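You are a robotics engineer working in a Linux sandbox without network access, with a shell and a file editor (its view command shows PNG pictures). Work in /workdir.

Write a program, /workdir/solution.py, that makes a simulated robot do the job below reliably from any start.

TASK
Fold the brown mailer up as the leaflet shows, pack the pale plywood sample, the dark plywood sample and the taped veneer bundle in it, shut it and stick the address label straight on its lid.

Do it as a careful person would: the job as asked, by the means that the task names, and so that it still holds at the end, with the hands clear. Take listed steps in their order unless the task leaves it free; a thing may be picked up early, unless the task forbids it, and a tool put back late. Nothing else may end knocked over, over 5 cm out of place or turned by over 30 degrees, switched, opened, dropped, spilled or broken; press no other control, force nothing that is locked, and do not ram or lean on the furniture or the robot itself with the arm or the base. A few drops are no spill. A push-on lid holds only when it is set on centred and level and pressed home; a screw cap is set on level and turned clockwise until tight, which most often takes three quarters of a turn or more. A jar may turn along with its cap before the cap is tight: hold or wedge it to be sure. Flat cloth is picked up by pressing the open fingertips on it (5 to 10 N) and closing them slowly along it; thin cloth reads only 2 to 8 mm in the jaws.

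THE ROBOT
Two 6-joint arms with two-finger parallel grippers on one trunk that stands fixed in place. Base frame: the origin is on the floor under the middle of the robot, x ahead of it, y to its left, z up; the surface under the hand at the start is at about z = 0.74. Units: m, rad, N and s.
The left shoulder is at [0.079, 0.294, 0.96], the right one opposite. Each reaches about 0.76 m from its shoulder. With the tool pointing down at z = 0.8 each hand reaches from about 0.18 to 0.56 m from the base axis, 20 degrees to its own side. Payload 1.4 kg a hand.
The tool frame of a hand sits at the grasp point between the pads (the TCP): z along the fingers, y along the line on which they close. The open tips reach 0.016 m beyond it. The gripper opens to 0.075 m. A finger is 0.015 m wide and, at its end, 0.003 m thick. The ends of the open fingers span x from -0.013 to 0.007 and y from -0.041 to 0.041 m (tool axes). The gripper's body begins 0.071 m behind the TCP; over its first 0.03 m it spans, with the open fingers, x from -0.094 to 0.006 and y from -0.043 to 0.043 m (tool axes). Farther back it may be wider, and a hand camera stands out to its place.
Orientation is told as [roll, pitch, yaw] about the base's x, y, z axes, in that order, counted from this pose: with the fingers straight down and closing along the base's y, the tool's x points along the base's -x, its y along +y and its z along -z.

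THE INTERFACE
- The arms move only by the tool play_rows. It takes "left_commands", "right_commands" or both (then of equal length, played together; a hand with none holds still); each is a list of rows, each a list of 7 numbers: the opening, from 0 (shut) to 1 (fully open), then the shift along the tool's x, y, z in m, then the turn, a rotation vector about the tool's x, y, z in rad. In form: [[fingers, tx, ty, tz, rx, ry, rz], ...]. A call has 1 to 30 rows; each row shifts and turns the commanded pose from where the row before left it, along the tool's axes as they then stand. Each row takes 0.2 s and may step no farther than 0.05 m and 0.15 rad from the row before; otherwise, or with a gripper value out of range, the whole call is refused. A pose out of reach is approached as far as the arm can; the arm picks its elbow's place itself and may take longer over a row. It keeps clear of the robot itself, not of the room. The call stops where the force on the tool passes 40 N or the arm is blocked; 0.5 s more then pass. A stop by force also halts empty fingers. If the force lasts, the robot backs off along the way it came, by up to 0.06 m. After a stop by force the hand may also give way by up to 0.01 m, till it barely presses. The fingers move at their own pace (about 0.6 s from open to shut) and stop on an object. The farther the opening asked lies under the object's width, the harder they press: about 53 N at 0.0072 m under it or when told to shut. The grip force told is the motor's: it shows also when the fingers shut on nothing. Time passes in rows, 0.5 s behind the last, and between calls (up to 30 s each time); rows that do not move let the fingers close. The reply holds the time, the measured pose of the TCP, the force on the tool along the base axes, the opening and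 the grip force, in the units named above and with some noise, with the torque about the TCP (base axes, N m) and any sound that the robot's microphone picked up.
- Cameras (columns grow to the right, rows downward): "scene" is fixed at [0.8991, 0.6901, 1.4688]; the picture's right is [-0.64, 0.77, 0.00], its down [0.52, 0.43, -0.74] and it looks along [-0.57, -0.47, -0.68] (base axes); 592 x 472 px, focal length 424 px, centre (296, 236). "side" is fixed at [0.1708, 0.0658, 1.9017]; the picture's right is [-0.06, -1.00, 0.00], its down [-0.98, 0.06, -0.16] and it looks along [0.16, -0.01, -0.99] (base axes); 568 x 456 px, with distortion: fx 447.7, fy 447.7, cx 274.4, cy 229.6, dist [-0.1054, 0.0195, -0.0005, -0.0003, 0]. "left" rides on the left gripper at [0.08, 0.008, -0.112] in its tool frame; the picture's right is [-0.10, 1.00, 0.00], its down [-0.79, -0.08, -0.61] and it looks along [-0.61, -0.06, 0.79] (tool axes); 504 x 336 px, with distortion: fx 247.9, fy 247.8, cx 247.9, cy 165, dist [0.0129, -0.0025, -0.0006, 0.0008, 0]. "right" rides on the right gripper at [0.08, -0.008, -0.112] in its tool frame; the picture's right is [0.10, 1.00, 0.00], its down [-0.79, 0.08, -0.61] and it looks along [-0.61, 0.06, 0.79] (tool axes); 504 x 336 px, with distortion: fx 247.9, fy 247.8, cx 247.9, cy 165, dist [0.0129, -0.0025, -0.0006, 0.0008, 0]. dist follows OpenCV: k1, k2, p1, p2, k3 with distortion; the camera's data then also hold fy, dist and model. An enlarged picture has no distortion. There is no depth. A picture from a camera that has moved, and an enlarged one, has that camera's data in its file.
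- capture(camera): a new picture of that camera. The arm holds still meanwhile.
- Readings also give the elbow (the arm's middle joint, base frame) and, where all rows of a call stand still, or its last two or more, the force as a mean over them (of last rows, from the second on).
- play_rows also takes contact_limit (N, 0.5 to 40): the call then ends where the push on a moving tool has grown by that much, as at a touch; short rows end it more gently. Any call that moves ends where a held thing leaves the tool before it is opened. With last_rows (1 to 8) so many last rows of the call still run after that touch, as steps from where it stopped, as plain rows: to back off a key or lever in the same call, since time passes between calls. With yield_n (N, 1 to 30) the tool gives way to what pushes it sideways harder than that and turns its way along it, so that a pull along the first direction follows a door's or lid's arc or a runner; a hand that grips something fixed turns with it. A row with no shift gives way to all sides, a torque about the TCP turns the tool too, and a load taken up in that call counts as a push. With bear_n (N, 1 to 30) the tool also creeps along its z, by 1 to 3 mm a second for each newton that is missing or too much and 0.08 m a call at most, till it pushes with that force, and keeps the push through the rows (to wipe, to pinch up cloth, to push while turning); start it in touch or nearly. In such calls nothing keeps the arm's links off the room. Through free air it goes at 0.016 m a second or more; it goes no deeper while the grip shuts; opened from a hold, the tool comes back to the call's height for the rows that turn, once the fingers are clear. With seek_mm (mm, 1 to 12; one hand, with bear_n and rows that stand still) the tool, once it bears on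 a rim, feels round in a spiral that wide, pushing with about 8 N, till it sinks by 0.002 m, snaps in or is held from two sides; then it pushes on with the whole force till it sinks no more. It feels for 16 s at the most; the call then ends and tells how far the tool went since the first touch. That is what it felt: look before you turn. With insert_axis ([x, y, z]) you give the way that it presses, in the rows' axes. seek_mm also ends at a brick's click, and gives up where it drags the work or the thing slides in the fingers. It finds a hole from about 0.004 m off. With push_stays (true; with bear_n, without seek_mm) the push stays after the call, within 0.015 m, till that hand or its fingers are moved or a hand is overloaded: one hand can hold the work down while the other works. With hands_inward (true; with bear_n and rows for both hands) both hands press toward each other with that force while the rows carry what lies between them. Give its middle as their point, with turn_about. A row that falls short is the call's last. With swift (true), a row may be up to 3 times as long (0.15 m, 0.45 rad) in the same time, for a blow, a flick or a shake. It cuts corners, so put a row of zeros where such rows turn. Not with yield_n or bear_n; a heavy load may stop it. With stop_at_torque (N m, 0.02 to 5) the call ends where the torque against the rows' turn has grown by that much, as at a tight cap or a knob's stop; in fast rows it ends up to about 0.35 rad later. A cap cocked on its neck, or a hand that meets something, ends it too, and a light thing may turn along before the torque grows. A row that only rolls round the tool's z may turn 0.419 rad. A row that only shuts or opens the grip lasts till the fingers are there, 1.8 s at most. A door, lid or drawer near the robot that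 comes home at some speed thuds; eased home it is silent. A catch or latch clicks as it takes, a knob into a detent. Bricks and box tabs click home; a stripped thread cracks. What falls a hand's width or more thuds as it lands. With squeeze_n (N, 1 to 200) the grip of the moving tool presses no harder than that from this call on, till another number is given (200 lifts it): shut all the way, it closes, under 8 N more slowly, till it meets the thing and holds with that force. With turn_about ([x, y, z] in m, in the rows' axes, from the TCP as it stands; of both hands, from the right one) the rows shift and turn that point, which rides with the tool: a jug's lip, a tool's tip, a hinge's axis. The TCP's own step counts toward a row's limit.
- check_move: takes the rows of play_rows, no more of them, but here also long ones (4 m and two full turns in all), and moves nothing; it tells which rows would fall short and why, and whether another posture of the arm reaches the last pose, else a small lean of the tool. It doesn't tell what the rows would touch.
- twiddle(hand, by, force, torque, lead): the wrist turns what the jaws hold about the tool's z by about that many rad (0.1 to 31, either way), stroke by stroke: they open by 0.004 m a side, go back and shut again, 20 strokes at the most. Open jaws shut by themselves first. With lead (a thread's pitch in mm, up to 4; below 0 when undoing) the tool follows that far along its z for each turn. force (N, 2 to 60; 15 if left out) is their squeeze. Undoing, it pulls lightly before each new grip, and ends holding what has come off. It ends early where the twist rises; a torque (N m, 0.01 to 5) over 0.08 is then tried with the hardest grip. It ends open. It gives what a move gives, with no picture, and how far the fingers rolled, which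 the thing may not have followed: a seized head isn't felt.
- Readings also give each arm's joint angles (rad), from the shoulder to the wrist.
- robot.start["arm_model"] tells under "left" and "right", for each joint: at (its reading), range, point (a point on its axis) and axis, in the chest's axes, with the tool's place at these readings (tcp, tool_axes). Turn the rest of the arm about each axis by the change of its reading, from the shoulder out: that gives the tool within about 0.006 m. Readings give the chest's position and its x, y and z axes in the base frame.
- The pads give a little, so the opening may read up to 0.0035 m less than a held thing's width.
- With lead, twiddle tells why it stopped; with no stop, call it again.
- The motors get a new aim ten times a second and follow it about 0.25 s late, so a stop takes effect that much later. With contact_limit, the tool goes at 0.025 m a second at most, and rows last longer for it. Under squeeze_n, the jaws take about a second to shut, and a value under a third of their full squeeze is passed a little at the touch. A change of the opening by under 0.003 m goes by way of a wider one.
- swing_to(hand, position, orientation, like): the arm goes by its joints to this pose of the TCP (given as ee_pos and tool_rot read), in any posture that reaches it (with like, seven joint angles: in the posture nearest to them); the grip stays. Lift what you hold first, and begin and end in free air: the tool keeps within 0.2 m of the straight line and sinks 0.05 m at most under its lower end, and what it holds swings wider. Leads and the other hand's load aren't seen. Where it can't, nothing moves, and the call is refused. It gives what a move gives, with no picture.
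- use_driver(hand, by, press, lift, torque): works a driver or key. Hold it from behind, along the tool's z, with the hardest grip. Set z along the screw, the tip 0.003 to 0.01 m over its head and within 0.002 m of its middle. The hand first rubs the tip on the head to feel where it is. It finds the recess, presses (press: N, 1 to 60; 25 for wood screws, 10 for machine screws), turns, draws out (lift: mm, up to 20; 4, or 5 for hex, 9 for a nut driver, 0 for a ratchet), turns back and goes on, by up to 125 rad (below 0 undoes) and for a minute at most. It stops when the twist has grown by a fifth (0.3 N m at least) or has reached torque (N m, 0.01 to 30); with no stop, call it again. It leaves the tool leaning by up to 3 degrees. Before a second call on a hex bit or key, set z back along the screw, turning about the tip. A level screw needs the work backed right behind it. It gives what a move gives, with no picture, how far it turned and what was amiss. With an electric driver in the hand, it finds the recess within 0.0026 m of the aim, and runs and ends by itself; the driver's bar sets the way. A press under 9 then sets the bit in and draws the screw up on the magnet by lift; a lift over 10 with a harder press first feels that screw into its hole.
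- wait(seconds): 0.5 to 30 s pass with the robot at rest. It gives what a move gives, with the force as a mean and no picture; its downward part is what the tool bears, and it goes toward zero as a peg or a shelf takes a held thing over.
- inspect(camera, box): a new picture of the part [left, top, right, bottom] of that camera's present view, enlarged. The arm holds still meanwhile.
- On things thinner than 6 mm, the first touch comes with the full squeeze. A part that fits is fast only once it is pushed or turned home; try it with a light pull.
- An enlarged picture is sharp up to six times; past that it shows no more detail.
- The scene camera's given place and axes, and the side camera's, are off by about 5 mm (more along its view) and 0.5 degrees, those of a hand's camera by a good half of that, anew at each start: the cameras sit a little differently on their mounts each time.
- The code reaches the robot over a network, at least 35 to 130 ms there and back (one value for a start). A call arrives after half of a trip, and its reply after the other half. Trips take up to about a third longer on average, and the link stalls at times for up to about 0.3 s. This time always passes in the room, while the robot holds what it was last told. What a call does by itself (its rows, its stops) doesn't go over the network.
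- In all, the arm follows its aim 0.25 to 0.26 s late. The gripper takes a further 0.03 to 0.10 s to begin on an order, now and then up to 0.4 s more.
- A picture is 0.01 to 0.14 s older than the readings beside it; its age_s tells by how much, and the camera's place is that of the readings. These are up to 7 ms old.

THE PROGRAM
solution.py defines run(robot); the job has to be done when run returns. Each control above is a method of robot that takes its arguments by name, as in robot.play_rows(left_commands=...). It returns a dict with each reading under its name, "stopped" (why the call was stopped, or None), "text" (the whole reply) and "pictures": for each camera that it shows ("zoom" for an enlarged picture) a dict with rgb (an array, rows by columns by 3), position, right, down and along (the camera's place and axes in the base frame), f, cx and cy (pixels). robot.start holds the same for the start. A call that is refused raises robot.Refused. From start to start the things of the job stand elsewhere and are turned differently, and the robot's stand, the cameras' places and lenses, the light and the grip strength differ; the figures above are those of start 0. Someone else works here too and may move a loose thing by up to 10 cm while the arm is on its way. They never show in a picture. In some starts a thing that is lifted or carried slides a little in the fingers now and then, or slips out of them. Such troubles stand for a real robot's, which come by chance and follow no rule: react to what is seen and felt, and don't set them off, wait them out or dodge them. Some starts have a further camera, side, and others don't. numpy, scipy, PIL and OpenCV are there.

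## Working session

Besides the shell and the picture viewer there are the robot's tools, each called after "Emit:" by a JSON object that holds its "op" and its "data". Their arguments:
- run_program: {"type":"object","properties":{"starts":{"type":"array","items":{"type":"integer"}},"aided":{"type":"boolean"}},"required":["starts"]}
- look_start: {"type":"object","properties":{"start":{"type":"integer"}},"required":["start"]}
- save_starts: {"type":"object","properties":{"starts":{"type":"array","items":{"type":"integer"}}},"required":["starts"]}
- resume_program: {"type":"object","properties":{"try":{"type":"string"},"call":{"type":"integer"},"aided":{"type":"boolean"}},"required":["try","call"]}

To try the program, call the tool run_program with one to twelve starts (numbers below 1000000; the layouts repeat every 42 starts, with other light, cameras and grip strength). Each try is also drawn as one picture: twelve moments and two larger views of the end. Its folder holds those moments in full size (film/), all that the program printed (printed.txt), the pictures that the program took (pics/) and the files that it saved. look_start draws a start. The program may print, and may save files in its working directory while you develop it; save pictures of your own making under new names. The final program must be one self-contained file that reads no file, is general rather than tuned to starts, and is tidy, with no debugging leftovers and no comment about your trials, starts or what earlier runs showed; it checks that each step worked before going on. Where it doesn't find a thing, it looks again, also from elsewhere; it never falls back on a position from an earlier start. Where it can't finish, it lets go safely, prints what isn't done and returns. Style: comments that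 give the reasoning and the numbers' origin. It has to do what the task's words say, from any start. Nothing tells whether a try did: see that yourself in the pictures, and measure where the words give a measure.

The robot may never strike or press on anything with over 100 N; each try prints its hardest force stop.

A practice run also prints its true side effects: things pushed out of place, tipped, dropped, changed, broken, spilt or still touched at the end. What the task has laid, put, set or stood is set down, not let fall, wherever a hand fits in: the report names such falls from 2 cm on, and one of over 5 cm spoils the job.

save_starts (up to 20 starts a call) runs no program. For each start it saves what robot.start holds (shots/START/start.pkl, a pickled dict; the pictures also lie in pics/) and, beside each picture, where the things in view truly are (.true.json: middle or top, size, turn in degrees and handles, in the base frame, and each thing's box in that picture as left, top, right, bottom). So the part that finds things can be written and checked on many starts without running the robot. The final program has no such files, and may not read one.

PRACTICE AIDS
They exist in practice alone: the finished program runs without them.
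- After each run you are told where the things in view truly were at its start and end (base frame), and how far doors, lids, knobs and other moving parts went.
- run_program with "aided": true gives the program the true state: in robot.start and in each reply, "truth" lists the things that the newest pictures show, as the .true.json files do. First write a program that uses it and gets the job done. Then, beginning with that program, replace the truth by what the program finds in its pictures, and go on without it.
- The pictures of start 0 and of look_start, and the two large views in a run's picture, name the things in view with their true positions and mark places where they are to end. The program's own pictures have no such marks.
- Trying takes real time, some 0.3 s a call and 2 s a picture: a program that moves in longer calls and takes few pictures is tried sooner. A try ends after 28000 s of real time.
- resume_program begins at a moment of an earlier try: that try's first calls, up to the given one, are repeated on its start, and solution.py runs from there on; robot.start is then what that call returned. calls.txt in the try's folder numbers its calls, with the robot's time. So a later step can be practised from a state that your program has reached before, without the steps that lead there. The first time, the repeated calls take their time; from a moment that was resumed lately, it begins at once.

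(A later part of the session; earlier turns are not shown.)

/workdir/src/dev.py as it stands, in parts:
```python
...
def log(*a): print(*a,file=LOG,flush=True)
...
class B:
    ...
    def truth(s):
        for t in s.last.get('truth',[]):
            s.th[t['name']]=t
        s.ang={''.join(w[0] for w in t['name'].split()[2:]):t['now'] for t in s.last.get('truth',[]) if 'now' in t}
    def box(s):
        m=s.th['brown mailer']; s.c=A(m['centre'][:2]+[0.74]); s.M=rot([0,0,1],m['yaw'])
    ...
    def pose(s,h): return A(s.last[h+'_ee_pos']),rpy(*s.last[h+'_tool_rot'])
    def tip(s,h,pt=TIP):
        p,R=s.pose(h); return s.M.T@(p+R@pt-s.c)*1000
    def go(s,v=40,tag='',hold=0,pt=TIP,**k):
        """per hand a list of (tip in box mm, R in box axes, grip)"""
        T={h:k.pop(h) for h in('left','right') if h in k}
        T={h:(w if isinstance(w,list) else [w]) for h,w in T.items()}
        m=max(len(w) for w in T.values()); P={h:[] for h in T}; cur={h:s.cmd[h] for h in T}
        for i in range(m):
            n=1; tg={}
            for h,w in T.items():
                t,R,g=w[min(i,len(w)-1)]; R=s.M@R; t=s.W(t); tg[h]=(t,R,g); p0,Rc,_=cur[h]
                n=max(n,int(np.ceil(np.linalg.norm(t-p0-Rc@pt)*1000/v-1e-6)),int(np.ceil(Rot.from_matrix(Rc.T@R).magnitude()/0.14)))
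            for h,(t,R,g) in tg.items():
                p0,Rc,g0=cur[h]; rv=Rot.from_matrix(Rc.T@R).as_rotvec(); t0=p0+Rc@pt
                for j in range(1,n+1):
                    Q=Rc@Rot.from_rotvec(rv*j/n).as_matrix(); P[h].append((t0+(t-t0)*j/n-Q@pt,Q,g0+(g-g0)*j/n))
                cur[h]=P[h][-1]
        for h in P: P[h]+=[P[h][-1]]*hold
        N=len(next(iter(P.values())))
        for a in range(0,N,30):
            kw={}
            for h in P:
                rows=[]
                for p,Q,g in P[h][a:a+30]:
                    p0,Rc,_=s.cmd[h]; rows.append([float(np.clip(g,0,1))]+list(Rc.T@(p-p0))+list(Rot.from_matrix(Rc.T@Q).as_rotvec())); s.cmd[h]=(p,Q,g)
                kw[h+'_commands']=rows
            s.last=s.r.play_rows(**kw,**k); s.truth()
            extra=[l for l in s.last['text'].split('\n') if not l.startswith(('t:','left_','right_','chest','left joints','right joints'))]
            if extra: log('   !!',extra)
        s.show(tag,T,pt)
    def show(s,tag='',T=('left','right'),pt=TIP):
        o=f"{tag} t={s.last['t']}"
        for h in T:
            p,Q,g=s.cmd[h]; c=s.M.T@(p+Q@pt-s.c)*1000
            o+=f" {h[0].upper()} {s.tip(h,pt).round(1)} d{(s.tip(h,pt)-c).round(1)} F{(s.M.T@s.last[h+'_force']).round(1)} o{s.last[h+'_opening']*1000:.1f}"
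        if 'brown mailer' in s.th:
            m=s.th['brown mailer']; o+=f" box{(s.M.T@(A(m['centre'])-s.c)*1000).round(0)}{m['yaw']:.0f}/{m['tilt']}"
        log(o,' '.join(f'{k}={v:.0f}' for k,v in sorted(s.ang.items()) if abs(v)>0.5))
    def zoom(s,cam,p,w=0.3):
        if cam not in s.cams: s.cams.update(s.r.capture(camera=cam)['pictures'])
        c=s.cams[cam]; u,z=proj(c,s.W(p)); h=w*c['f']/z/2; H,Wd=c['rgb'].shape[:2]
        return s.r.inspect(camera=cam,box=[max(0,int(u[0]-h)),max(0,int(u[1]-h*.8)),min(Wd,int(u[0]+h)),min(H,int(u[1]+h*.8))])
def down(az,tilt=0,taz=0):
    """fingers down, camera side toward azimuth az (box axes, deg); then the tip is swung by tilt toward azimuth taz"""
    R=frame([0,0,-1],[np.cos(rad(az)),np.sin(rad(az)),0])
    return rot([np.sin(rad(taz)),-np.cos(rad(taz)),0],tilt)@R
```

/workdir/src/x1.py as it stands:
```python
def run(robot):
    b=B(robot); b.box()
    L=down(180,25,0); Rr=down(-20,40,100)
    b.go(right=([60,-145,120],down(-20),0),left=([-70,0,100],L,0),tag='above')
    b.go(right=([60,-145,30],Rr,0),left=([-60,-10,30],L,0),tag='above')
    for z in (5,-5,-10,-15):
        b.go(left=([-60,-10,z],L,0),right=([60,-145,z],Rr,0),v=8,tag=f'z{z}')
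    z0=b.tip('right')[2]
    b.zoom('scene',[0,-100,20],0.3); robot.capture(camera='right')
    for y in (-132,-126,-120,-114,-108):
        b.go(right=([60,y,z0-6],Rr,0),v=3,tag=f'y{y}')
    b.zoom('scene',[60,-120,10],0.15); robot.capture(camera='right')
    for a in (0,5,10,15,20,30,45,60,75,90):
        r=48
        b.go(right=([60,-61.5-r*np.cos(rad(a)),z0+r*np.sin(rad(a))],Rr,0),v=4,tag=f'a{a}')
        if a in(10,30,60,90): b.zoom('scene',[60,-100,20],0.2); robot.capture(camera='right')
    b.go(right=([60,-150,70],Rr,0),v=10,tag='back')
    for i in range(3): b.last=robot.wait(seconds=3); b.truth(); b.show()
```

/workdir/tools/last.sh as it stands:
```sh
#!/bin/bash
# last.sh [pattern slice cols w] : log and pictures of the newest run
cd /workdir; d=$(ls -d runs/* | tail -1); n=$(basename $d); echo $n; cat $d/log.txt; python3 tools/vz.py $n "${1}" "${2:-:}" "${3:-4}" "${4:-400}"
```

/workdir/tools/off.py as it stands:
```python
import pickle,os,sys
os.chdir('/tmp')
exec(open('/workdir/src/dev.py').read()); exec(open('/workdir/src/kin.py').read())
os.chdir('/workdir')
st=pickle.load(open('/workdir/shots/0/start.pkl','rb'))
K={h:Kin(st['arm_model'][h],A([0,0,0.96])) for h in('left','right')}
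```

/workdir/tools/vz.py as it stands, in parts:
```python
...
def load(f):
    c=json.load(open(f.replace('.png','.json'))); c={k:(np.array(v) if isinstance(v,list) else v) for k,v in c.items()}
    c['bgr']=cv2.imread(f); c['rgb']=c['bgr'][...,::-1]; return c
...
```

```bash
/workdir/tools/last.sh
```

```text
009_start11
above t=3.0 L [-69.3   1.1 104.1] d[0.7 1.1 4.1] F[0.4 0.6 0.7] o0.1 R [  62.2 -144.8  123.4] d[2.2 0.2 3.4] F[ 3.3 -1.7 -0.9] o0.1 box[0. 0. 1.]-92/0 
   !! ["right hand out of reach, approached as far as the arm can: row 3 (row 3: the arm would meet the robot's body; short by 0.017 m and 0.122 rad)"]
above t=4.1 L [-65.3  -2.6  63.2] d[-5.3  7.4 33.2] F[0.2 1.3 2.2] o0.1 R [  58.5 -144.6   82.7] d[-1.5  0.4 52.7] F[-1.3  0.6 -0.8] o0.1 box[0. 0. 1.]-92/0 
   !! ["right hand out of reach, approached as far as the arm can: row 1 (row 1: the arm would meet the robot's body; short by 0.006 m and 0.0 rad)"]
z5 t=4.8 L [-65.1  -2.3  56.5] d[-5.1  7.7 51.5] F[0.6 0.2 1. ] o0.1 R [  58.5 -144.6   82.7] d[-1.5  0.4 77.7] F[-0.9  0.5 -0.5] o0.1 box[0. 0. 1.]-92/0 
   !! ["right hand out of reach, approached as far as the arm can: row 1 (row 1: the arm would meet the robot's body; short by 0.006 m and 0.0 rad)"]
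z-5 t=5.6 L [-64.8  -1.9  51. ] d[-4.8  8.1 56. ] F[0.2 0.6 0.4] o0.1 R [  58.5 -144.6   82.7] d[-1.5  0.4 87.7] F[-1.   0.8 -1.1] o0.1 box[0. 0. 1.]-92/0 
   !! ["right hand out of reach, approached as far as the arm can: row 1 (row 1: the arm would meet the robot's body; short by 0.006 m and 0.0 rad)"]
z-10 t=6.3 L [-64.   -1.4  45.9] d[-4.   8.6 55.9] F[-1.1  0.6  1.2] o0.1 R [  58.6 -144.7   82.6] d[-1.4  0.3 92.6] F[-1.1  0.6 -1.3] o0.1 box[0. 0. 1.]-92/0 
   !! ["right hand out of reach, approached as far as the arm can: row 1 (row 1: the arm would meet the robot's body; short by 0.004 m and 0.0 rad)"]
z-15 t=7.1 L [-63.8  -2.   41.8] d[-3.8  8.  56.8] F[0.3 0.9 0.5] o0.1 R [  58.6 -144.7   82.6] d[-1.4  0.3 97.6] F[-2.2 -0.6 -0.9] o0.1 box[0. 0. 1.]-92/0 
y-132 t=14.5 R [ 55.2 -97.2 159.4] d[-4.8 34.8 82.9] F[-1.  -0.3  0.3] o0.1 box[0. 0. 1.]-92/0 
y-126 t=15.4 R [ 56.6 -92.9 159.3] d[-3.4 33.1 82.8] F[ 1.  -1.4 -1. ] o0.1 box[0. 0. 1.]-92/0 
y-120 t=16.4 R [ 56.7 -86.6 158.4] d[-3.3 33.4 81.8] F[ 1.5 -1.  -0.5] o0.1 box[0. 0. 1.]-92/0 
y-114 t=17.4 R [ 55.4 -81.4 155.5] d[-4.6 32.6 78.9] F[ 1.4 -1.7  0.4] o0.1 box[0. 0. 1.]-92/0 
y-108 t=18.3 R [ 56.4 -76.9 153.5] d[-3.6 31.1 76.9] F[ 0.4 -1.2  0.2] o0.1 box[0. 0. 1.]-92/0 
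a0 t=19.3 R [ 54.4 -75.8 156.7] d[-5.6 33.7 74.1] F[ 1.5 -1.3 -0.6] o0.1 box[0. 0. 1.]-92/0 
a5 t=20.3 R [ 53.4 -72.7 162.4] d[-6.6 36.7 75.7] F[ 0.  -0.3 -1.2] o0.1 box[0. 0. 1.]-92/0 
a10 t=21.2 R [ 53.8 -71.3 165. ] d[-6.2 37.5 74.1] F[ 1.4 -0.7 -0.9] o0.1 box[0. 0. 1.]-92/0 
a15 t=22.3 R [ 54.4 -67.6 168.7] d[-5.6 40.2 73.7] F[ 1.7 -0.6 -1.1] o0.1 box[0. 0. 1.]-92/0 
a20 t=23.2 R [ 53.8 -65.6 173. ] d[-6.2 41.  74. ] F[ 0.5 -1.7 -0.4] o0.1 box[0. 0. 1.]-92/0 
a30 t=24.4 R [ 53.2 -60.2 179.3] d[-6.8 42.9 72.7] F[ 2.1 -1.8 -1.4] o0.1 box[0. 0. 1.]-92/0 
a45 t=25.8 R [ 52.8 -48.8 185.8] d[-7.2 46.7 69.3] F[ 1.9 -1.6 -0.6] o0.1 box[0. 0. 1.]-92/0 
a60 t=27.2 R [ 52.1 -36.  188.2] d[-7.9 49.5 64.1] F[ 3.1 -2.2 -1.2] o0.1 box[0. 0. 1.]-92/0 
a75 t=28.6 R [ 54.  -24.6 188.2] d[-6.  49.3 59.3] F[ 1.4 -2.5 -0.4] o0.1 box[0. 0. 1.]-92/0 
a90 t=30.0 R [ 54.2 -13.3 184.8] d[-5.8 48.2 54.3] F[ 1.5 -0.7  0. ] o0.1 box[0. 0. 1.]-92/0 
back t=32.8 R [  54.4 -115.7  160.7] d[-5.6 34.3 90.7] F[-1.6  1.1  1.5] o0.1 box[0. 0. 1.]-92/0 
 t=36.4 L [-63.9  -3.4  40.7] d[-3.9  6.6 55.7] F[ 0.  -0.3  0.8] o0.1 R [  54.5 -115.9  160.6] d[-5.5 34.1 90.6] F[-0.9  1.2  0.3] o0.1 box[0. 0. 1.]-92/0 
 t=39.9 L [-63.9  -3.5  40.6] d[-3.9  6.5 55.6] F[ 0.3 -0.8  1.4] o0.1 R [  54.6 -116.1  160.6] d[-5.4 33.9 90.6] F[-1.4 -0.2  0.3] o0.1 box[0. 0. 1.]-92/0 
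 t=43.5 L [-63.9  -3.6  40.5] d[-3.9  6.4 55.5] F[ 0.7 -0.6  1.5] o0.1 R [  54.6 -116.2  160.6] d[-5.4 33.8 90.6] F[-1.8  0.6  0.5] o0.1 box[0. 0. 1.]-92/0 
12
```

View /workdir/view/s.png

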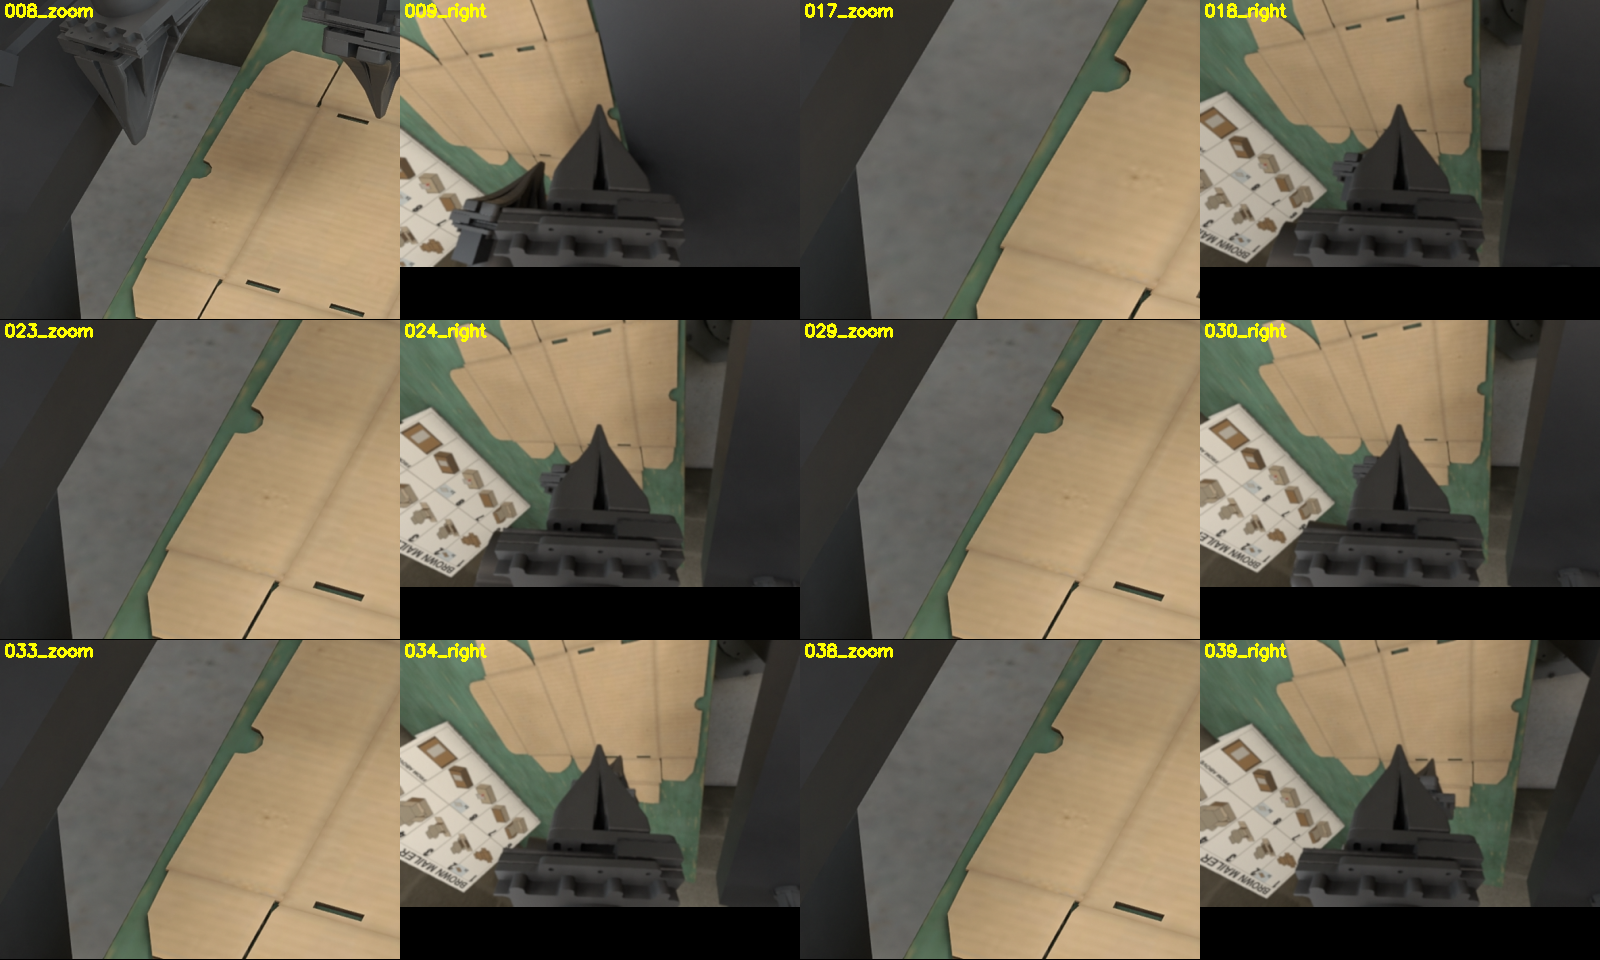

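```bash
cd /workdir; python3 - <<'E'
s=open('src/dev.py').read()
s=s.replace("if extra: log('   !!',extra)","if extra: log('   !!',extra)\n            if any('reach' in l for l in extra): raise RuntimeError('short')")
open('src/dev.py','w').write(s)
s=open('src/x1.py').read()
s=s.replace("b.go(right=([60,-145,120],down(-20),0),left=([-70,0,100],L,0),tag='above')","b.go(right=([60,-145,120],Rr,0),left=([-70,0,100],L,0),tag='above')").replace("L=down(180,25,0)","L=down(200,25,20)").replace("b.zoom('scene'","b.zoom('side'")
open('src/x1.py','w').write(s)
E
cat src/dev.py src/x1.py > solution.py; python3 - <<'E'
import pickle,numpy as np
for s in range(44):
    st=pickle.load(open(f'/workdir/shots/{s}/start.pkl','rb'))
    print(s,np.round(st['pictures']['side']['position'],2),np.round(st['pictures']['scene']['position'],2),st['pictures']['scene']['f'],st['pictures']['side']['f'],st['pictures']['left']['f'],end=' | ' if s%2==0 else '\n')
E
```

```text
0 [0.17 0.07 1.9 ] [0.9  0.69 1.47] 424.5 447.7 247.9 | 1 [ 0.3  -0.2   1.85] [ 0.16 -0.71  1.43] 567.4 386.4 247.9
2 [-0.01  0.24  2.24] [0.06 0.89 1.51] 504.0 530.5 247.9 | 3 [ 0.22 -0.25  1.83] [-0.34  0.8   1.59] 648.4 343.1 247.9
4 [0.17 0.1  1.85] [0.09 0.85 1.96] 574.9 458.1 247.9 | 5 [ 0.67 -0.18  1.85] [ 0.09 -0.74  1.46] 529.5 399.2 247.9
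6 [ 0.18 -0.    1.93] [-0.24  0.72  1.41] 501.0 401.3 247.9 | 7 [0.2  0.78 1.48] [ 0.58 -0.76  1.55] 518.5 475.4 247.9
8 [ 0.11 -0.05  1.89] [0.08 0.72 1.57] 481.6 419.1 247.9 | 9 [0.7  0.23 1.84] [0.23 0.88 1.53] 515.0 453.2 247.9
10 [-0.05 -0.19  2.16] [0.74 0.79 1.56] 406.4 557.1 247.9 | 11 [ 0.26 -0.2   1.93] [ 0.64 -1.05  1.82] 648.4 399.5 247.9
12 [0.11 0.1  2.17] [ 0.02 -1.35  1.81] 648.4 511.1 247.9 | 13 [ 0.68 -0.27  2.22] [0.07 0.79 1.59] 488.5 513.9 247.9
14 [ 0.2  -0.3   1.85] [ 0.07 -1.01  1.73] 645.7 342.9 247.9 | 15 [0.02 0.07 2.19] [-0.03  0.79  1.53] 648.4 563.5 247.9
16 [0.18 0.33 1.96] [-0.09  0.85  1.56] 470.3 375.1 247.9 | 17 [0.31 0.12 1.92] [-0.08 -0.8   1.82] 648.4 398.0 247.9
18 [ 0.11 -0.41  2.17] [0.   0.77 1.43] 543.0 454.2 247.9 | 19 [ 0.25 -0.11  1.88] [-0.19  0.81  1.89] 648.4 320.4 247.9
20 [ 0.17 -0.07  1.78] [0.31 0.78 1.63] 447.4 402.7 247.9 | 21 [0.29 0.08 1.89] [0.13 0.84 1.47] 504.9 448.4 247.9
22 [0.21 0.18 1.98] [ 0.83 -0.95  1.76] 639.7 370.9 247.9 | 23 [0.17 0.08 1.9 ] [0.11 0.78 1.53] 477.2 402.9 247.9
24 [0.14 0.31 2.18] [ 0.28 -0.82  1.44] 520.1 563.5 247.9 | 25 [ 0.12 -0.09  1.85] [ 0.86 -0.02  1.7 ] 503.2 340.4 247.9
26 [ 0.9  -0.03  2.17] [0.21 0.6  1.71] 434.4 563.5 247.9 | 27 [ 0.26 -0.25  1.9 ] [-0.05 -1.08  2.26] 648.4 336.6 247.9
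28 [0.58 0.18 1.93] [0.26 0.69 1.73] 383.7 348.0 247.9 | 29 [0.03 0.12 1.87] [ 0.79 -0.21  1.72] 487.4 458.4 247.9
30 [ 0.12 -0.01  1.86] [-0.09 -1.27  1.76] 648.4 361.2 247.9 | 31 [0.1  0.12 1.91] [0.69 0.67 1.6 ] 404.3 392.3 247.9
32 [0.22 0.29 1.87] [-0.9  -1.12  2.21] 648.4 422.5 247.9 | 33 [0.29 0.12 1.9 ] [ 0.2  -0.58  1.75] 422.4 396.3 247.9
34 [ 0.07 -0.11  1.92] [0.27 0.82 1.68] 485.1 396.4 247.9 | 35 [ 0.34 -0.14  1.82] [0.87 0.28 1.66] 446.3 346.1 247.9
36 [ 0.21 -0.07  1.84] [0.37 0.81 1.57] 455.1 410.7 247.9 | 37 [0.52 0.03 1.97] [-0.46 -0.5   1.84] 648.4 398.2 247.9
38 [ 0.61 -0.09  1.85] [0.19 0.72 1.5 ] 513.1 433.9 247.9 | 39 [0.3  0.08 1.92] [0.25 0.7  1.64] 469.1 416.6 247.9
40 [ 0.01 -0.1   2.2 ] [0.02 0.81 1.54] 491.6 563.5 247.9 | 41 [ 0.82 -0.02  2.22] [0.28 0.72 1.67] 494.1 528.2 247.9
42 [ 0.05 -0.14  1.85] [ 0.89 -0.18  1.73] 438.4 366.0 247.9 | 43 [ 0.06 -0.16  1.86] [-0.1  -0.99  2.27] 648.4 447.7 247.9
```

Emit:
{"op": "run_program", "data": {"starts": [41], "aided": true}}

```text
start 41: the program ran to its end; ended at 40 s after 37 calls; force stops 1, the hardest at 42 N; side effects: sample box is still touched; picture: runs/010_start41/film.png
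truly, at the start (base frame, m): brown mailer middle [0.462, -0.021, 0.741], turned -88.0 degrees; pale plywood sample middle [0.571, 0.234, 0.749], turned 124.0 degrees; brown mailer inside top [0.466, -0.02, 0.743], turned -88.0 degrees; dark plywood sample middle [0.401, 0.331, 0.749], turned 1.0 degrees; taped veneer bundle middle [0.371, -0.337, 0.749], turned 48.0 degrees; address label middle [0.66, -0.33, 0.815], turned -74.0 degrees; brown mailer left front ear middle [0.367, 0.104, 0.741], turned to -0.0 degrees (shut 90.0, open 0.0); brown mailer front wall middle [0.369, -0.023, 0.741], turned to 0.0 degrees (shut 90.0, open 0.0); brown mailer left outer wall middle [0.458, 0.114, 0.741], turned to 0.0 degrees (shut 90.0, open 0.0); brown mailer left wall top middle [0.457, 0.149, 0.741], turned to 0.0 degrees (shut 90.0, open 0.0); brown mailer left inner wall middle [0.456, 0.184, 0.741], turned to 0.0 degrees (shut 90.0, open 0.0); brown mailer right front ear middle [0.374, -0.15, 0.741], turned to -0.0 degrees (shut 90.0, open 0.0); brown mailer left back ear middle [0.55, 0.109, 0.741], turned to 0.0 degrees (shut 90.0, open 0.0); brown mailer right outer wall middle [0.466, -0.155, 0.741], turned to 0.0 degrees (shut 90.0, open 0.0); brown mailer right wall top middle [0.467, -0.19, 0.741], turned to 0.0 degrees (shut 90.0, open 0.0); brown mailer right inner wall middle [0.468, -0.225, 0.741], turned to 0.0 degrees (shut 90.0, open 0.0)
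truly, at the end (base frame, m): brown mailer middle [0.462, -0.021, 0.741], turned -88.0 degrees; pale plywood sample middle [0.571, 0.234, 0.749], turned 124.0 degrees; brown mailer inside top [0.466, -0.021, 0.743], turned -88.0 degrees; dark plywood sample middle [0.401, 0.331, 0.749], turned 1.0 degrees; taped veneer bundle middle [0.371, -0.337, 0.749], turned 48.0 degrees; address label middle [0.66, -0.33, 0.815], turned -74.0 degrees; brown mailer left outer wall middle [0.458, 0.114, 0.741], turned to 0.0 degrees (shut 90.0, open 0.0); brown mailer left wall top middle [0.457, 0.149, 0.742], turned to -0.0 degrees (shut 90.0, open 0.0); brown mailer left front ear middle [0.367, 0.104, 0.742], turned to 0.0 degrees (shut 90.0, open 0.0); brown mailer front wall middle [0.369, -0.023, 0.742], turned to 0.0 degrees (shut 90.0, open 0.0); brown mailer left back ear middle [0.55, 0.109, 0.742], turned to 0.0 degrees (shut 90.0, open 0.0); brown mailer back wall middle [0.555, -0.018, 0.741], turned to 0.0 degrees (shut 90.0, open 0.0); brown mailer left inner wall middle [0.457, 0.183, 0.741], turned to -0.0 degrees (shut 90.0, open 0.0); brown mailer right front ear middle [0.374, -0.151, 0.742], turned to -0.0 degrees (shut 90.0, open 0.0); brown mailer left lid wing middle [0.644, 0.1, 0.741], turned to 0.0 degrees (shut 90.0, open 0.0); brown mailer lid middle [0.647, -0.016, 0.741], turned to -0.0 degrees (shut 90.0, open 0.0)
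truly, parts that move: brown mailer left front ear turns from 90 (shut) to 0 (open) degrees: -0 at the start, -0 to -0 on the way, 0 at the end; brown mailer front wall turns from 90 (shut) to 0 (open) degrees: 0 at the start, 0 to 0 on the way, 0 at the end; brown mailer left outer wall turns from 90 (shut) to 0 (open) degrees: 0 at the start, 0 to 0 on the way, 0 at the end; brown mailer left wall top turns from 90 (shut) to 0 (open) degrees: 0 at the start, 0 to 0 on the way, -0 at the end; brown mailer left inner wall turns from 90 (shut) to 0 (open) degrees: 0 at the start, 0 to 0 on the way, -0 at the end; brown mailer right front ear turns from 90 (shut) to 0 (open) degrees: -0 at the start, -0 to -0 on the way, -0 at the end; brown mailer left back ear turns from 90 (shut) to 0 (open) degrees: 0 at the start, 0 to 0 on the way, 0 at the end; brown mailer right outer wall turns from 90 (shut) to 0 (open) degrees: 0 at the start, 0 to 0 on the way, 0 at the end
```

```bash
/workdir/tools/last.sh
```

```text
010_start41
above t=3.0 L [-71.2  -3.1 101.8] d[-1.2 -3.1  1.8] F[-0.5 -1.   0.2] o0.0 R [  57.7 -143.7  123.8] d[-2.3  1.3  3.8] F[-0.7  0.2  0.4] o0.0 box[0. 0. 1.]-88/0 
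above t=4.2 L [-60.   -6.5  36.2] d[-0.   3.5  6.2] F[-1.  -0.3  0.5] o0.0 R [  56.3 -144.6   33.6] d[-3.7  0.4  3.6] F[ 0.8 -0.2  1.2] o0.0 box[0. 0. 1.]-88/0 
z5 t=5.5 L [-59.5  -6.   11. ] d[0.5 4.  6. ] F[ 0.8 -0.5  0.4] o0.0 R [  57.5 -144.9    7.5] d[-2.5  0.1  2.5] F[-0.2  0.   1.4] o0.0 box[0. 0. 1.]-88/0 
z-5 t=6.5 L [-59.4  -5.8   8.4] d[ 0.6  4.2 13.4] F[-1.3 -1.5  5.9] o0.0 R [  57.8 -144.5    6.6] d[-2.2  0.5 11.6] F[ 0.3 -9.5 15.1] o0.0 box[0. 0. 1.]-88/0 
z-10 t=7.3 L [-59.3  -5.7   7.9] d[ 0.7  4.3 17.9] F[-2.8 -1.7  6.6] o0.0 R [  57.5 -145.     6. ] d[-2.5 -0.  16. ] F[  0.8 -12.5  19.4] o0.0 box[0. 0. 1.]-88/0 
z-15 t=8.1 L [-59.4  -5.5   7.7] d[ 0.6  4.5 22.7] F[-2.8 -1.9  9.4] o0.0 R [  57.4 -145.2    5.5] d[-2.6 -0.2 20.5] F[  0.3 -17.9  25.3] o0.0 box[0. 0. 1.]-88/0 
y-132 t=10.2 R [  58.4 -143.9    6.1] d[ -1.6 -11.9   6.5] F[  0.9 -15.8  17.9] o0.0 box[0. 0. 1.]-88/0 
y-126 t=11.2 R [  58.5 -143.     6.2] d[ -1.5 -17.    6.7] F[ -0.5 -18.8  21.1] o0.0 box[0. 0. 1.]-88/0 
y-120 t=12.2 R [  59.2 -142.6    5.7] d[ -0.8 -22.6   6.2] F[ -0.3 -23.   24.2] o0.0 box[0. 0. 1.]-88/0 
   !! ['stops so far: 1, the hardest at 42 N', 'stopped in row 2 (right hand): the force on the tool passed its limit at 42 N (the readings are from after the stop); the commanded pose is now the measured one']
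y-114 t=13.2 R [  60.3 -140.3   10.8] d[  0.3 -26.3  11.3] F[ 0.8 -2.6  5.1] o14.0 box[0. 0. 1.]-88/0 
   !! ['stops so far: 1, the hardest at 42 N']
y-108 t=14.2 R [  60.4 -141.     7.2] d[  0.4 -33.    7.7] F[ 0.  -5.   4.8] o0.0 box[0. 0. 1.]-88/0 
   !! ['stops so far: 1, the hardest at 42 N']
a0 t=15.3 R [  62.  -140.6    7.6] d[  2.  -31.1   2.1] F[-0.6 -1.2 -0.8] o0.0 box[0. 0. 1.]-88/0 
   !! ['stops so far: 1, the hardest at 42 N']
a5 t=16.3 R [  61.3 -140.2   12.1] d[  1.3 -30.9   2.4] F[ 0.8 -0.2 -1.5] o0.0 box[0. 0. 1.]-88/0 
   !! ['stops so far: 1, the hardest at 42 N']
a10 t=17.2 R [  61.3 -139.3   15.7] d[  1.3 -30.5   1.9] F[-1.1 -0.6 -1.7] o0.0 box[0. 0. 1.]-88/0 
   !! ['stops so far: 1, the hardest at 42 N']
a15 t=18.4 R [  60.9 -138.1   20.3] d[  0.9 -30.2   2.4] F[-0.1 -1.2 -2. ] o0.0 box[0. 0. 1.]-88/0 
   !! ['stops so far: 1, the hardest at 42 N']
a20 t=19.4 R [  60.3 -136.8   23.8] d[  0.3 -30.2   1.9] F[-0.3 -0.7 -1.2] o0.0 box[0. 0. 1.]-88/0 
   !! ['stops so far: 1, the hardest at 42 N']
a30 t=20.5 R [  59.2 -132.6   31. ] d[ -0.8 -29.6   1.5] F[ 0.2  0.3 -1.2] o0.0 box[0. 0. 1.]-88/0 
   !! ['stops so far: 1, the hardest at 42 N']
a45 t=22.0 R [  59.  -124.9   40.3] d[ -1.  -29.5   0.8] F[-1.  -0.7 -1.1] o0.0 box[0. 0. 1.]-88/0 
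   !! ['stops so far: 1, the hardest at 42 N']
a60 t=23.4 R [  58.6 -114.7   47.8] d[ -1.4 -29.2   0.7] F[-0.  -0.7 -1.8] o0.0 box[0. 0. 1.]-88/0 
   !! ['stops so far: 1, the hardest at 42 N']
a75 t=24.9 R [  57.5 -102.4   53.7] d[ -2.5 -28.5   1.8] F[ 0.   0.  -1.5] o0.0 box[0. 0. 1.]-88/0 
   !! ['stops so far: 1, the hardest at 42 N']
a90 t=26.3 R [ 54.7 -88.9  60. ] d[ -5.3 -27.4   6.5] F[ 1.9 -1.8  1.1] o0.0 box[0. 0. 1.]-88/0 
   !! ['stops so far: 1, the hardest at 42 N']
back t=29.1 R [  56.2 -174.2   75.9] d[ -3.8 -24.2   5.9] F[-0.3  1.2 -0.7] o0.0 box[0. 0. 1.]-88/0 
 t=32.6 L [-60.3  -6.1   9.5] d[-0.3  3.9 24.5] F[0.8 0.1 2.3] o0.0 R [  56.1 -174.5   75.8] d[ -3.9 -24.5   5.8] F[-0.2  1.  -0.6] o0.0 box[0. 0. 1.]-88/0 
 t=36.2 L [-60.3  -6.1   9.5] d[-0.3  3.9 24.5] F[-0.3  1.2  1.1] o0.0 R [  55.9 -174.8   75.7] d[ -4.1 -24.8   5.7] F[-1.3  1.  -0.9] o0.0 box[0. 0. 1.]-88/0 
 t=39.7 L [-60.3  -6.1   9.5] d[-0.3  3.9 24.5] F[-0.6  0.6  1.3] o0.0 R [  56.  -174.9   75.6] d[ -4.  -24.9   5.6] F[-1.7  0.7  0.4] o0.0 box[0. 0. 1.]-88/0 
12
```

View /workdir/view/s.png

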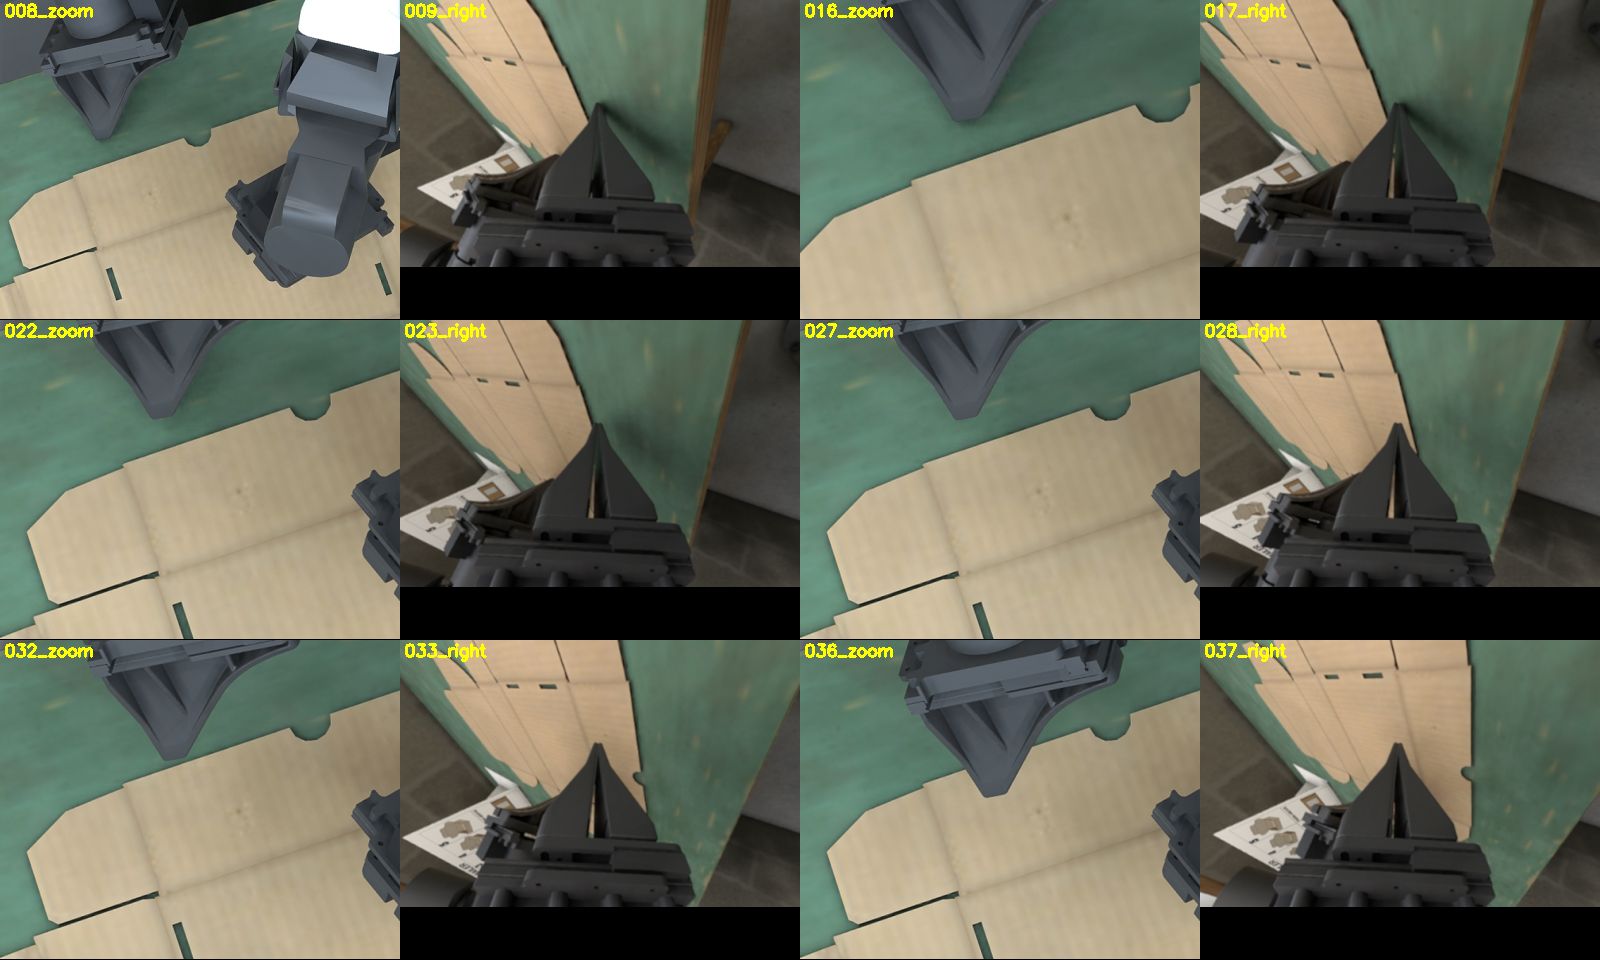

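```bash
cd /workdir
python3 - <<'E'
s=open('src/dev.py').read()
s=s.replace("if extra: log('   !!',extra)","extra=[l for l in extra if not l.startswith('stops so far')]\n            if extra: log('   !!',extra)\n            if any('commanded pose is now' in l for l in extra):\n                for h in P: s.cmd[h]=s.pose(h)+(s.cmd[h][2],)\n                break")
open('src/dev.py','w').write(s)
E
cat > src/x1.py <<'E'
def run(robot):
    b=B(robot); b.box()
    L=down(200,25,20); Rr=down(-90,12,90)
    b.go(right=([60,-140,120],Rr,0),left=([-70,0,100],L,0),tag='above')
    b.go(right=([60,-140,25],Rr,0),left=([-60,-10,25],L,0),tag='above')
    for z in (10,5,0,-5):
        b.go(left=([-60,-10,z*2-10],L,0),right=([60,-140,z],Rr,0),v=8,tag=f'z{z}')
    z0=b.tip('right')[2]
    for y in (-132,-126,-120,-114,-108,-102):
        b.go(right=([60,y,z0-2],Rr,0),v=3,tag=f'y{y}')
    b.zoom('side',[60,-120,10],0.15); robot.capture(camera='right')
    for a in (0,5,10,15,20,30,45,60,75,90):
        r=42
        b.go(right=([60,-61.5-r*np.cos(rad(a)),z0+60*np.sin(rad(a))],Rr,0),v=4,tag=f'a{a}')
        if a in(10,30,60,90): b.zoom('side',[60,-100,20],0.2); robot.capture(camera='right')
    b.go(right=([60,-150,70],Rr,0),v=10,tag='back')
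    for i in range(3): b.last=robot.wait(seconds=3); b.truth(); b.show()
E
cat src/dev.py src/x1.py > solution.py
```

```text
(no output)
```

Emit:
{"op": "run_program", "data": {"starts": [41], "aided": true}}

```text
start 41: the program ran to its end; ended at 39 s after 36 calls; force stops 0; side effects: sample box is still touched; picture: runs/011_start41/film.png
truly, at the start (base frame, m): brown mailer middle [0.462, -0.021, 0.741], turned -88.0 degrees; pale plywood sample middle [0.571, 0.234, 0.749], turned 124.0 degrees; brown mailer inside top [0.466, -0.02, 0.743], turned -88.0 degrees; dark plywood sample middle [0.401, 0.331, 0.749], turned 1.0 degrees; taped veneer bundle middle [0.371, -0.337, 0.749], turned 48.0 degrees; address label middle [0.66, -0.33, 0.815], turned -74.0 degrees; brown mailer left front ear middle [0.367, 0.104, 0.741], turned to -0.0 degrees (shut 90.0, open 0.0); brown mailer front wall middle [0.369, -0.023, 0.741], turned to 0.0 degrees (shut 90.0, open 0.0); brown mailer left outer wall middle [0.458, 0.114, 0.741], turned to 0.0 degrees (shut 90.0, open 0.0); brown mailer left wall top middle [0.457, 0.149, 0.741], turned to 0.0 degrees (shut 90.0, open 0.0); brown mailer left inner wall middle [0.456, 0.184, 0.741], turned to 0.0 degrees (shut 90.0, open 0.0); brown mailer right front ear middle [0.374, -0.15, 0.741], turned to -0.0 degrees (shut 90.0, open 0.0); brown mailer left back ear middle [0.55, 0.109, 0.741], turned to 0.0 degrees (shut 90.0, open 0.0); brown mailer right outer wall middle [0.466, -0.155, 0.741], turned to 0.0 degrees (shut 90.0, open 0.0); brown mailer right wall top middle [0.467, -0.19, 0.741], turned to 0.0 degrees (shut 90.0, open 0.0); brown mailer right inner wall middle [0.468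, -0.225, 0.741], turned to 0.0 degrees (shut 90.0, open 0.0)
truly, at the end (base frame, m): brown mailer middle [0.463, -0.021, 0.741], turned -88.0 degrees; pale plywood sample middle [0.571, 0.234, 0.749], turned 124.0 degrees; brown mailer inside top [0.467, -0.021, 0.743], turned -88.0 degrees; dark plywood sample middle [0.401, 0.331, 0.749], turned 1.0 degrees; taped veneer bundle middle [0.371, -0.337, 0.749], turned 48.0 degrees; address label middle [0.66, -0.33, 0.815], turned -74.0 degrees; brown mailer left outer wall middle [0.459, 0.114, 0.741], turned to 0.0 degrees (shut 90.0, open 0.0); brown mailer left wall top middle [0.458, 0.149, 0.742], turned to -0.0 degrees (shut 90.0, open 0.0); brown mailer left front ear middle [0.368, 0.103, 0.742], turned to 0.0 degrees (shut 90.0, open 0.0); brown mailer front wall middle [0.371, -0.024, 0.741], turned to 0.0 degrees (shut 90.0, open 0.0); brown mailer left back ear middle [0.551, 0.109, 0.742], turned to 0.0 degrees (shut 90.0, open 0.0); brown mailer right front ear middle [0.376, -0.151, 0.742], turned to 0.0 degrees (shut 90.0, open 0.0); brown mailer back wall middle [0.556, -0.018, 0.741], turned to 0.0 degrees (shut 90.0, open 0.0); brown mailer left inner wall middle [0.457, 0.183, 0.742], turned to -0.0 degrees (shut 90.0, open 0.0); brown mailer right outer wall middle [0.468, -0.156, 0.741], turned to 0.0 degrees (shut 90.0, open 0.0); brown mailer left lid wing middle [0.645, 0.1, 0.742], turned to 0.0 degrees (shut 90.0, open 0.0)
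truly, parts that move: brown mailer left front ear turns from 90 (shut) to 0 (open) degrees: -0 at the start, -0 to -0 on the way, 0 at the end; brown mailer front wall turns from 90 (shut) to 0 (open) degrees: 0 at the start, 0 to 0 on the way, 0 at the end; brown mailer left outer wall turns from 90 (shut) to 0 (open) degrees: 0 at the start, 0 to 0 on the way, 0 at the end; brown mailer left wall top turns from 90 (shut) to 0 (open) degrees: 0 at the start, 0 to 0 on the way, -0 at the end; brown mailer left inner wall turns from 90 (shut) to 0 (open) degrees: 0 at the start, 0 to 0 on the way, -0 at the end; brown mailer right front ear turns from 90 (shut) to 0 (open) degrees: -0 at the start, -0 to -0 on the way, 0 at the end; brown mailer left back ear turns from 90 (shut) to 0 (open) degrees: 0 at the start, 0 to 0 on the way, 0 at the end; brown mailer right outer wall turns from 90 (shut) to 0 (open) degrees: 0 at the start, 0 to 0 on the way, 0 at the end
```

```bash
/workdir/tools/last.sh
```

```text
011_start41
above t=2.7 L [-71.3  -3.2 101.2] d[-1.3 -3.2  1.2] F[-0.1 -0.6  0.1] o0.0 R [  58.7 -138.9  124.9] d[-1.3  1.1  4.9] F[-0.3  0.1  0.7] o0.0 box[0. 0. 1.]-88/0 
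above t=3.9 L [-60.2  -6.9  30.5] d[-0.2  3.1  5.5] F[-0.8  0.   0.4] o0.0 R [  56.2 -137.7   29. ] d[-3.8  2.3  4. ] F[0.5 0.2 0.9] o0.0 box[0. 0. 1.]-88/0 
z10 t=4.9 L [-59.9  -6.6  16.4] d[0.1 3.4 6.4] F[ 0.9 -0.5  0.4] o0.0 R [  57.3 -138.1   13.5] d[-2.7  1.9  3.5] F[-0.1  0.1  1.1] o0.0 box[0. 0. 1.]-88/0 
z5 t=5.8 L [-60.2  -6.6   9. ] d[-0.2  3.4  9. ] F[-0.7 -0.9  3. ] o0.0 R [  57.1 -138.1    8.9] d[-2.9  1.9  3.9] F[-0.2 -0.3  1.1] o0.0 box[0. 0. 1.]-88/0 
z0 t=6.8 L [-59.9  -6.6   8.1] d[ 0.1  3.4 18.1] F[-3.1 -2.1  6.7] o0.0 R [  56.5 -137.9    4.7] d[-3.5  2.1  4.7] F[ 0.4 -0.7  1.1] o0.0 box[0. 0. 1.]-88/0 
z-5 t=7.8 L [-59.9  -6.5   7.4] d[ 0.1  3.5 27.4] F[-3.  -3.8 11.4] o0.0 R [  56.8 -137.6    2.9] d[-3.2  2.4  7.9] F[ 0.1 -1.1  5.2] o0.0 box[0. 0. 1.]-88/0 
y-132 t=9.2 R [  57.4 -133.3    2.9] d[-2.6 -1.3  2. ] F[ 0.5 -1.7  1.8] o0.0 box[0. 0. 1.]-88/0 
y-126 t=10.2 R [  58.4 -129.     3.5] d[-1.6 -3.   2.6] F[ 0.7 -1.5  0.7] o0.0 box[0. 0. 1.]-88/0 
y-120 t=11.1 R [  58.7 -126.     3.6] d[-1.3 -6.   2.7] F[ 0.7 -2.   1.2] o0.0 box[0. 0. 1.]-88/0 
y-114 t=12.1 R [  58.5 -123.2    3.9] d[-1.5 -9.2  3. ] F[ 0.  -2.8  1.8] o0.0 box[0. 0. 1.]-88/0 
y-108 t=13.1 R [  59.5 -118.6    4.5] d[ -0.5 -10.6   3.6] F[ 1.1 -3.3  3.5] o0.0 box[0. 0. 1.]-88/0 
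y-102 t=14.1 R [  60.3 -116.9    4.6] d[  0.3 -14.9   3.7] F[ 0.8 -3.7  3.1] o0.0 box[0. 1. 1.]-88/0 
a0 t=15.0 R [  60.2 -116.9    4.9] d[  0.2 -13.4   2. ] F[-0.5 -1.2  2.7] o0.0 box[0. 1. 1.]-88/0 
a5 t=16.0 R [  60.7 -114.3    5.7] d[  0.7 -10.9  -2.5] F[-0.4 -1.3 -0.4] o0.0 box[0. 1. 1.]-88/0 
a10 t=16.9 R [  59.7 -111.8    6.9] d[-0.3 -9.  -6.4] F[ 0.   0.2 -0.9] o0.0 box[0. 1. 1.]-88/0 
a15 t=18.1 R [  59.4 -108.8   11.8] d[-0.6 -6.7 -6.6] F[ 0.3 -0.6 -1.1] o0.0 box[0. 1. 1.]-88/0 
a20 t=19.0 R [  59.5 -106.7   17.4] d[-0.5 -5.7 -6. ] F[-0.1 -0.4 -0.9] o0.0 box[0. 1. 1.]-88/0 
a30 t=20.2 R [  59.3 -103.6   26.6] d[-0.7 -5.7 -6.4] F[-0.6 -1.  -1.1] o0.0 box[0. 1. 1.]-88/0 
a45 t=21.8 R [ 59.3 -96.5  38.7] d[-0.7 -5.3 -6.6] F[-0.4  0.  -1.7] o0.0 box[0. 1. 1.]-88/0 
a60 t=23.1 R [ 59.6 -86.9  49.9] d[-0.4 -4.4 -5. ] F[ 0.9 -0.7 -1.1] o0.0 box[0. 1. 1.]-88/0 
a75 t=24.5 R [ 57.5 -75.   61.5] d[-2.5 -2.6  0.6] F[-0.5 -1.8 -0.4] o0.0 box[0. 1. 1.]-88/0 
a90 t=25.6 R [ 57.2 -63.5  65.5] d[-2.8 -2.   2.6] F[ 1.8 -2.6  0.2] o0.0 box[0. 1. 1.]-88/0 
back t=28.1 R [  60.3 -151.1   67.8] d[ 0.3 -1.1 -2.2] F[-1.2  2.6 -1.9] o0.0 box[0. 1. 1.]-88/0 
 t=31.7 L [-59.   -5.2   7.4] d[ 1.   4.8 27.4] F[-2.2 -4.1 11.4] o0.0 R [  60.3 -151.3   67.6] d[ 0.3 -1.3 -2.4] F[-0.6  0.5 -0.1] o0.0 box[0. 1. 1.]-88/0 
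 t=35.3 L [-59.   -5.1   7.4] d[ 1.   4.9 27.4] F[-3.2 -3.8 11.2] o0.0 R [  60.3 -151.4   67.6] d[ 0.3 -1.4 -2.4] F[-1.3  1.6 -0.9] o0.0 box[0. 1. 1.]-88/0 
 t=38.9 L [-58.9  -5.1   7.4] d[ 1.1  4.9 27.4] F[-3.2 -2.7 12.2] o0.0 R [  60.3 -151.6   67.7] d[ 0.3 -1.6 -2.3] F[-1.8  1.3  0.4] o0.0 box[0. 1. 1.]-88/0 
10
```

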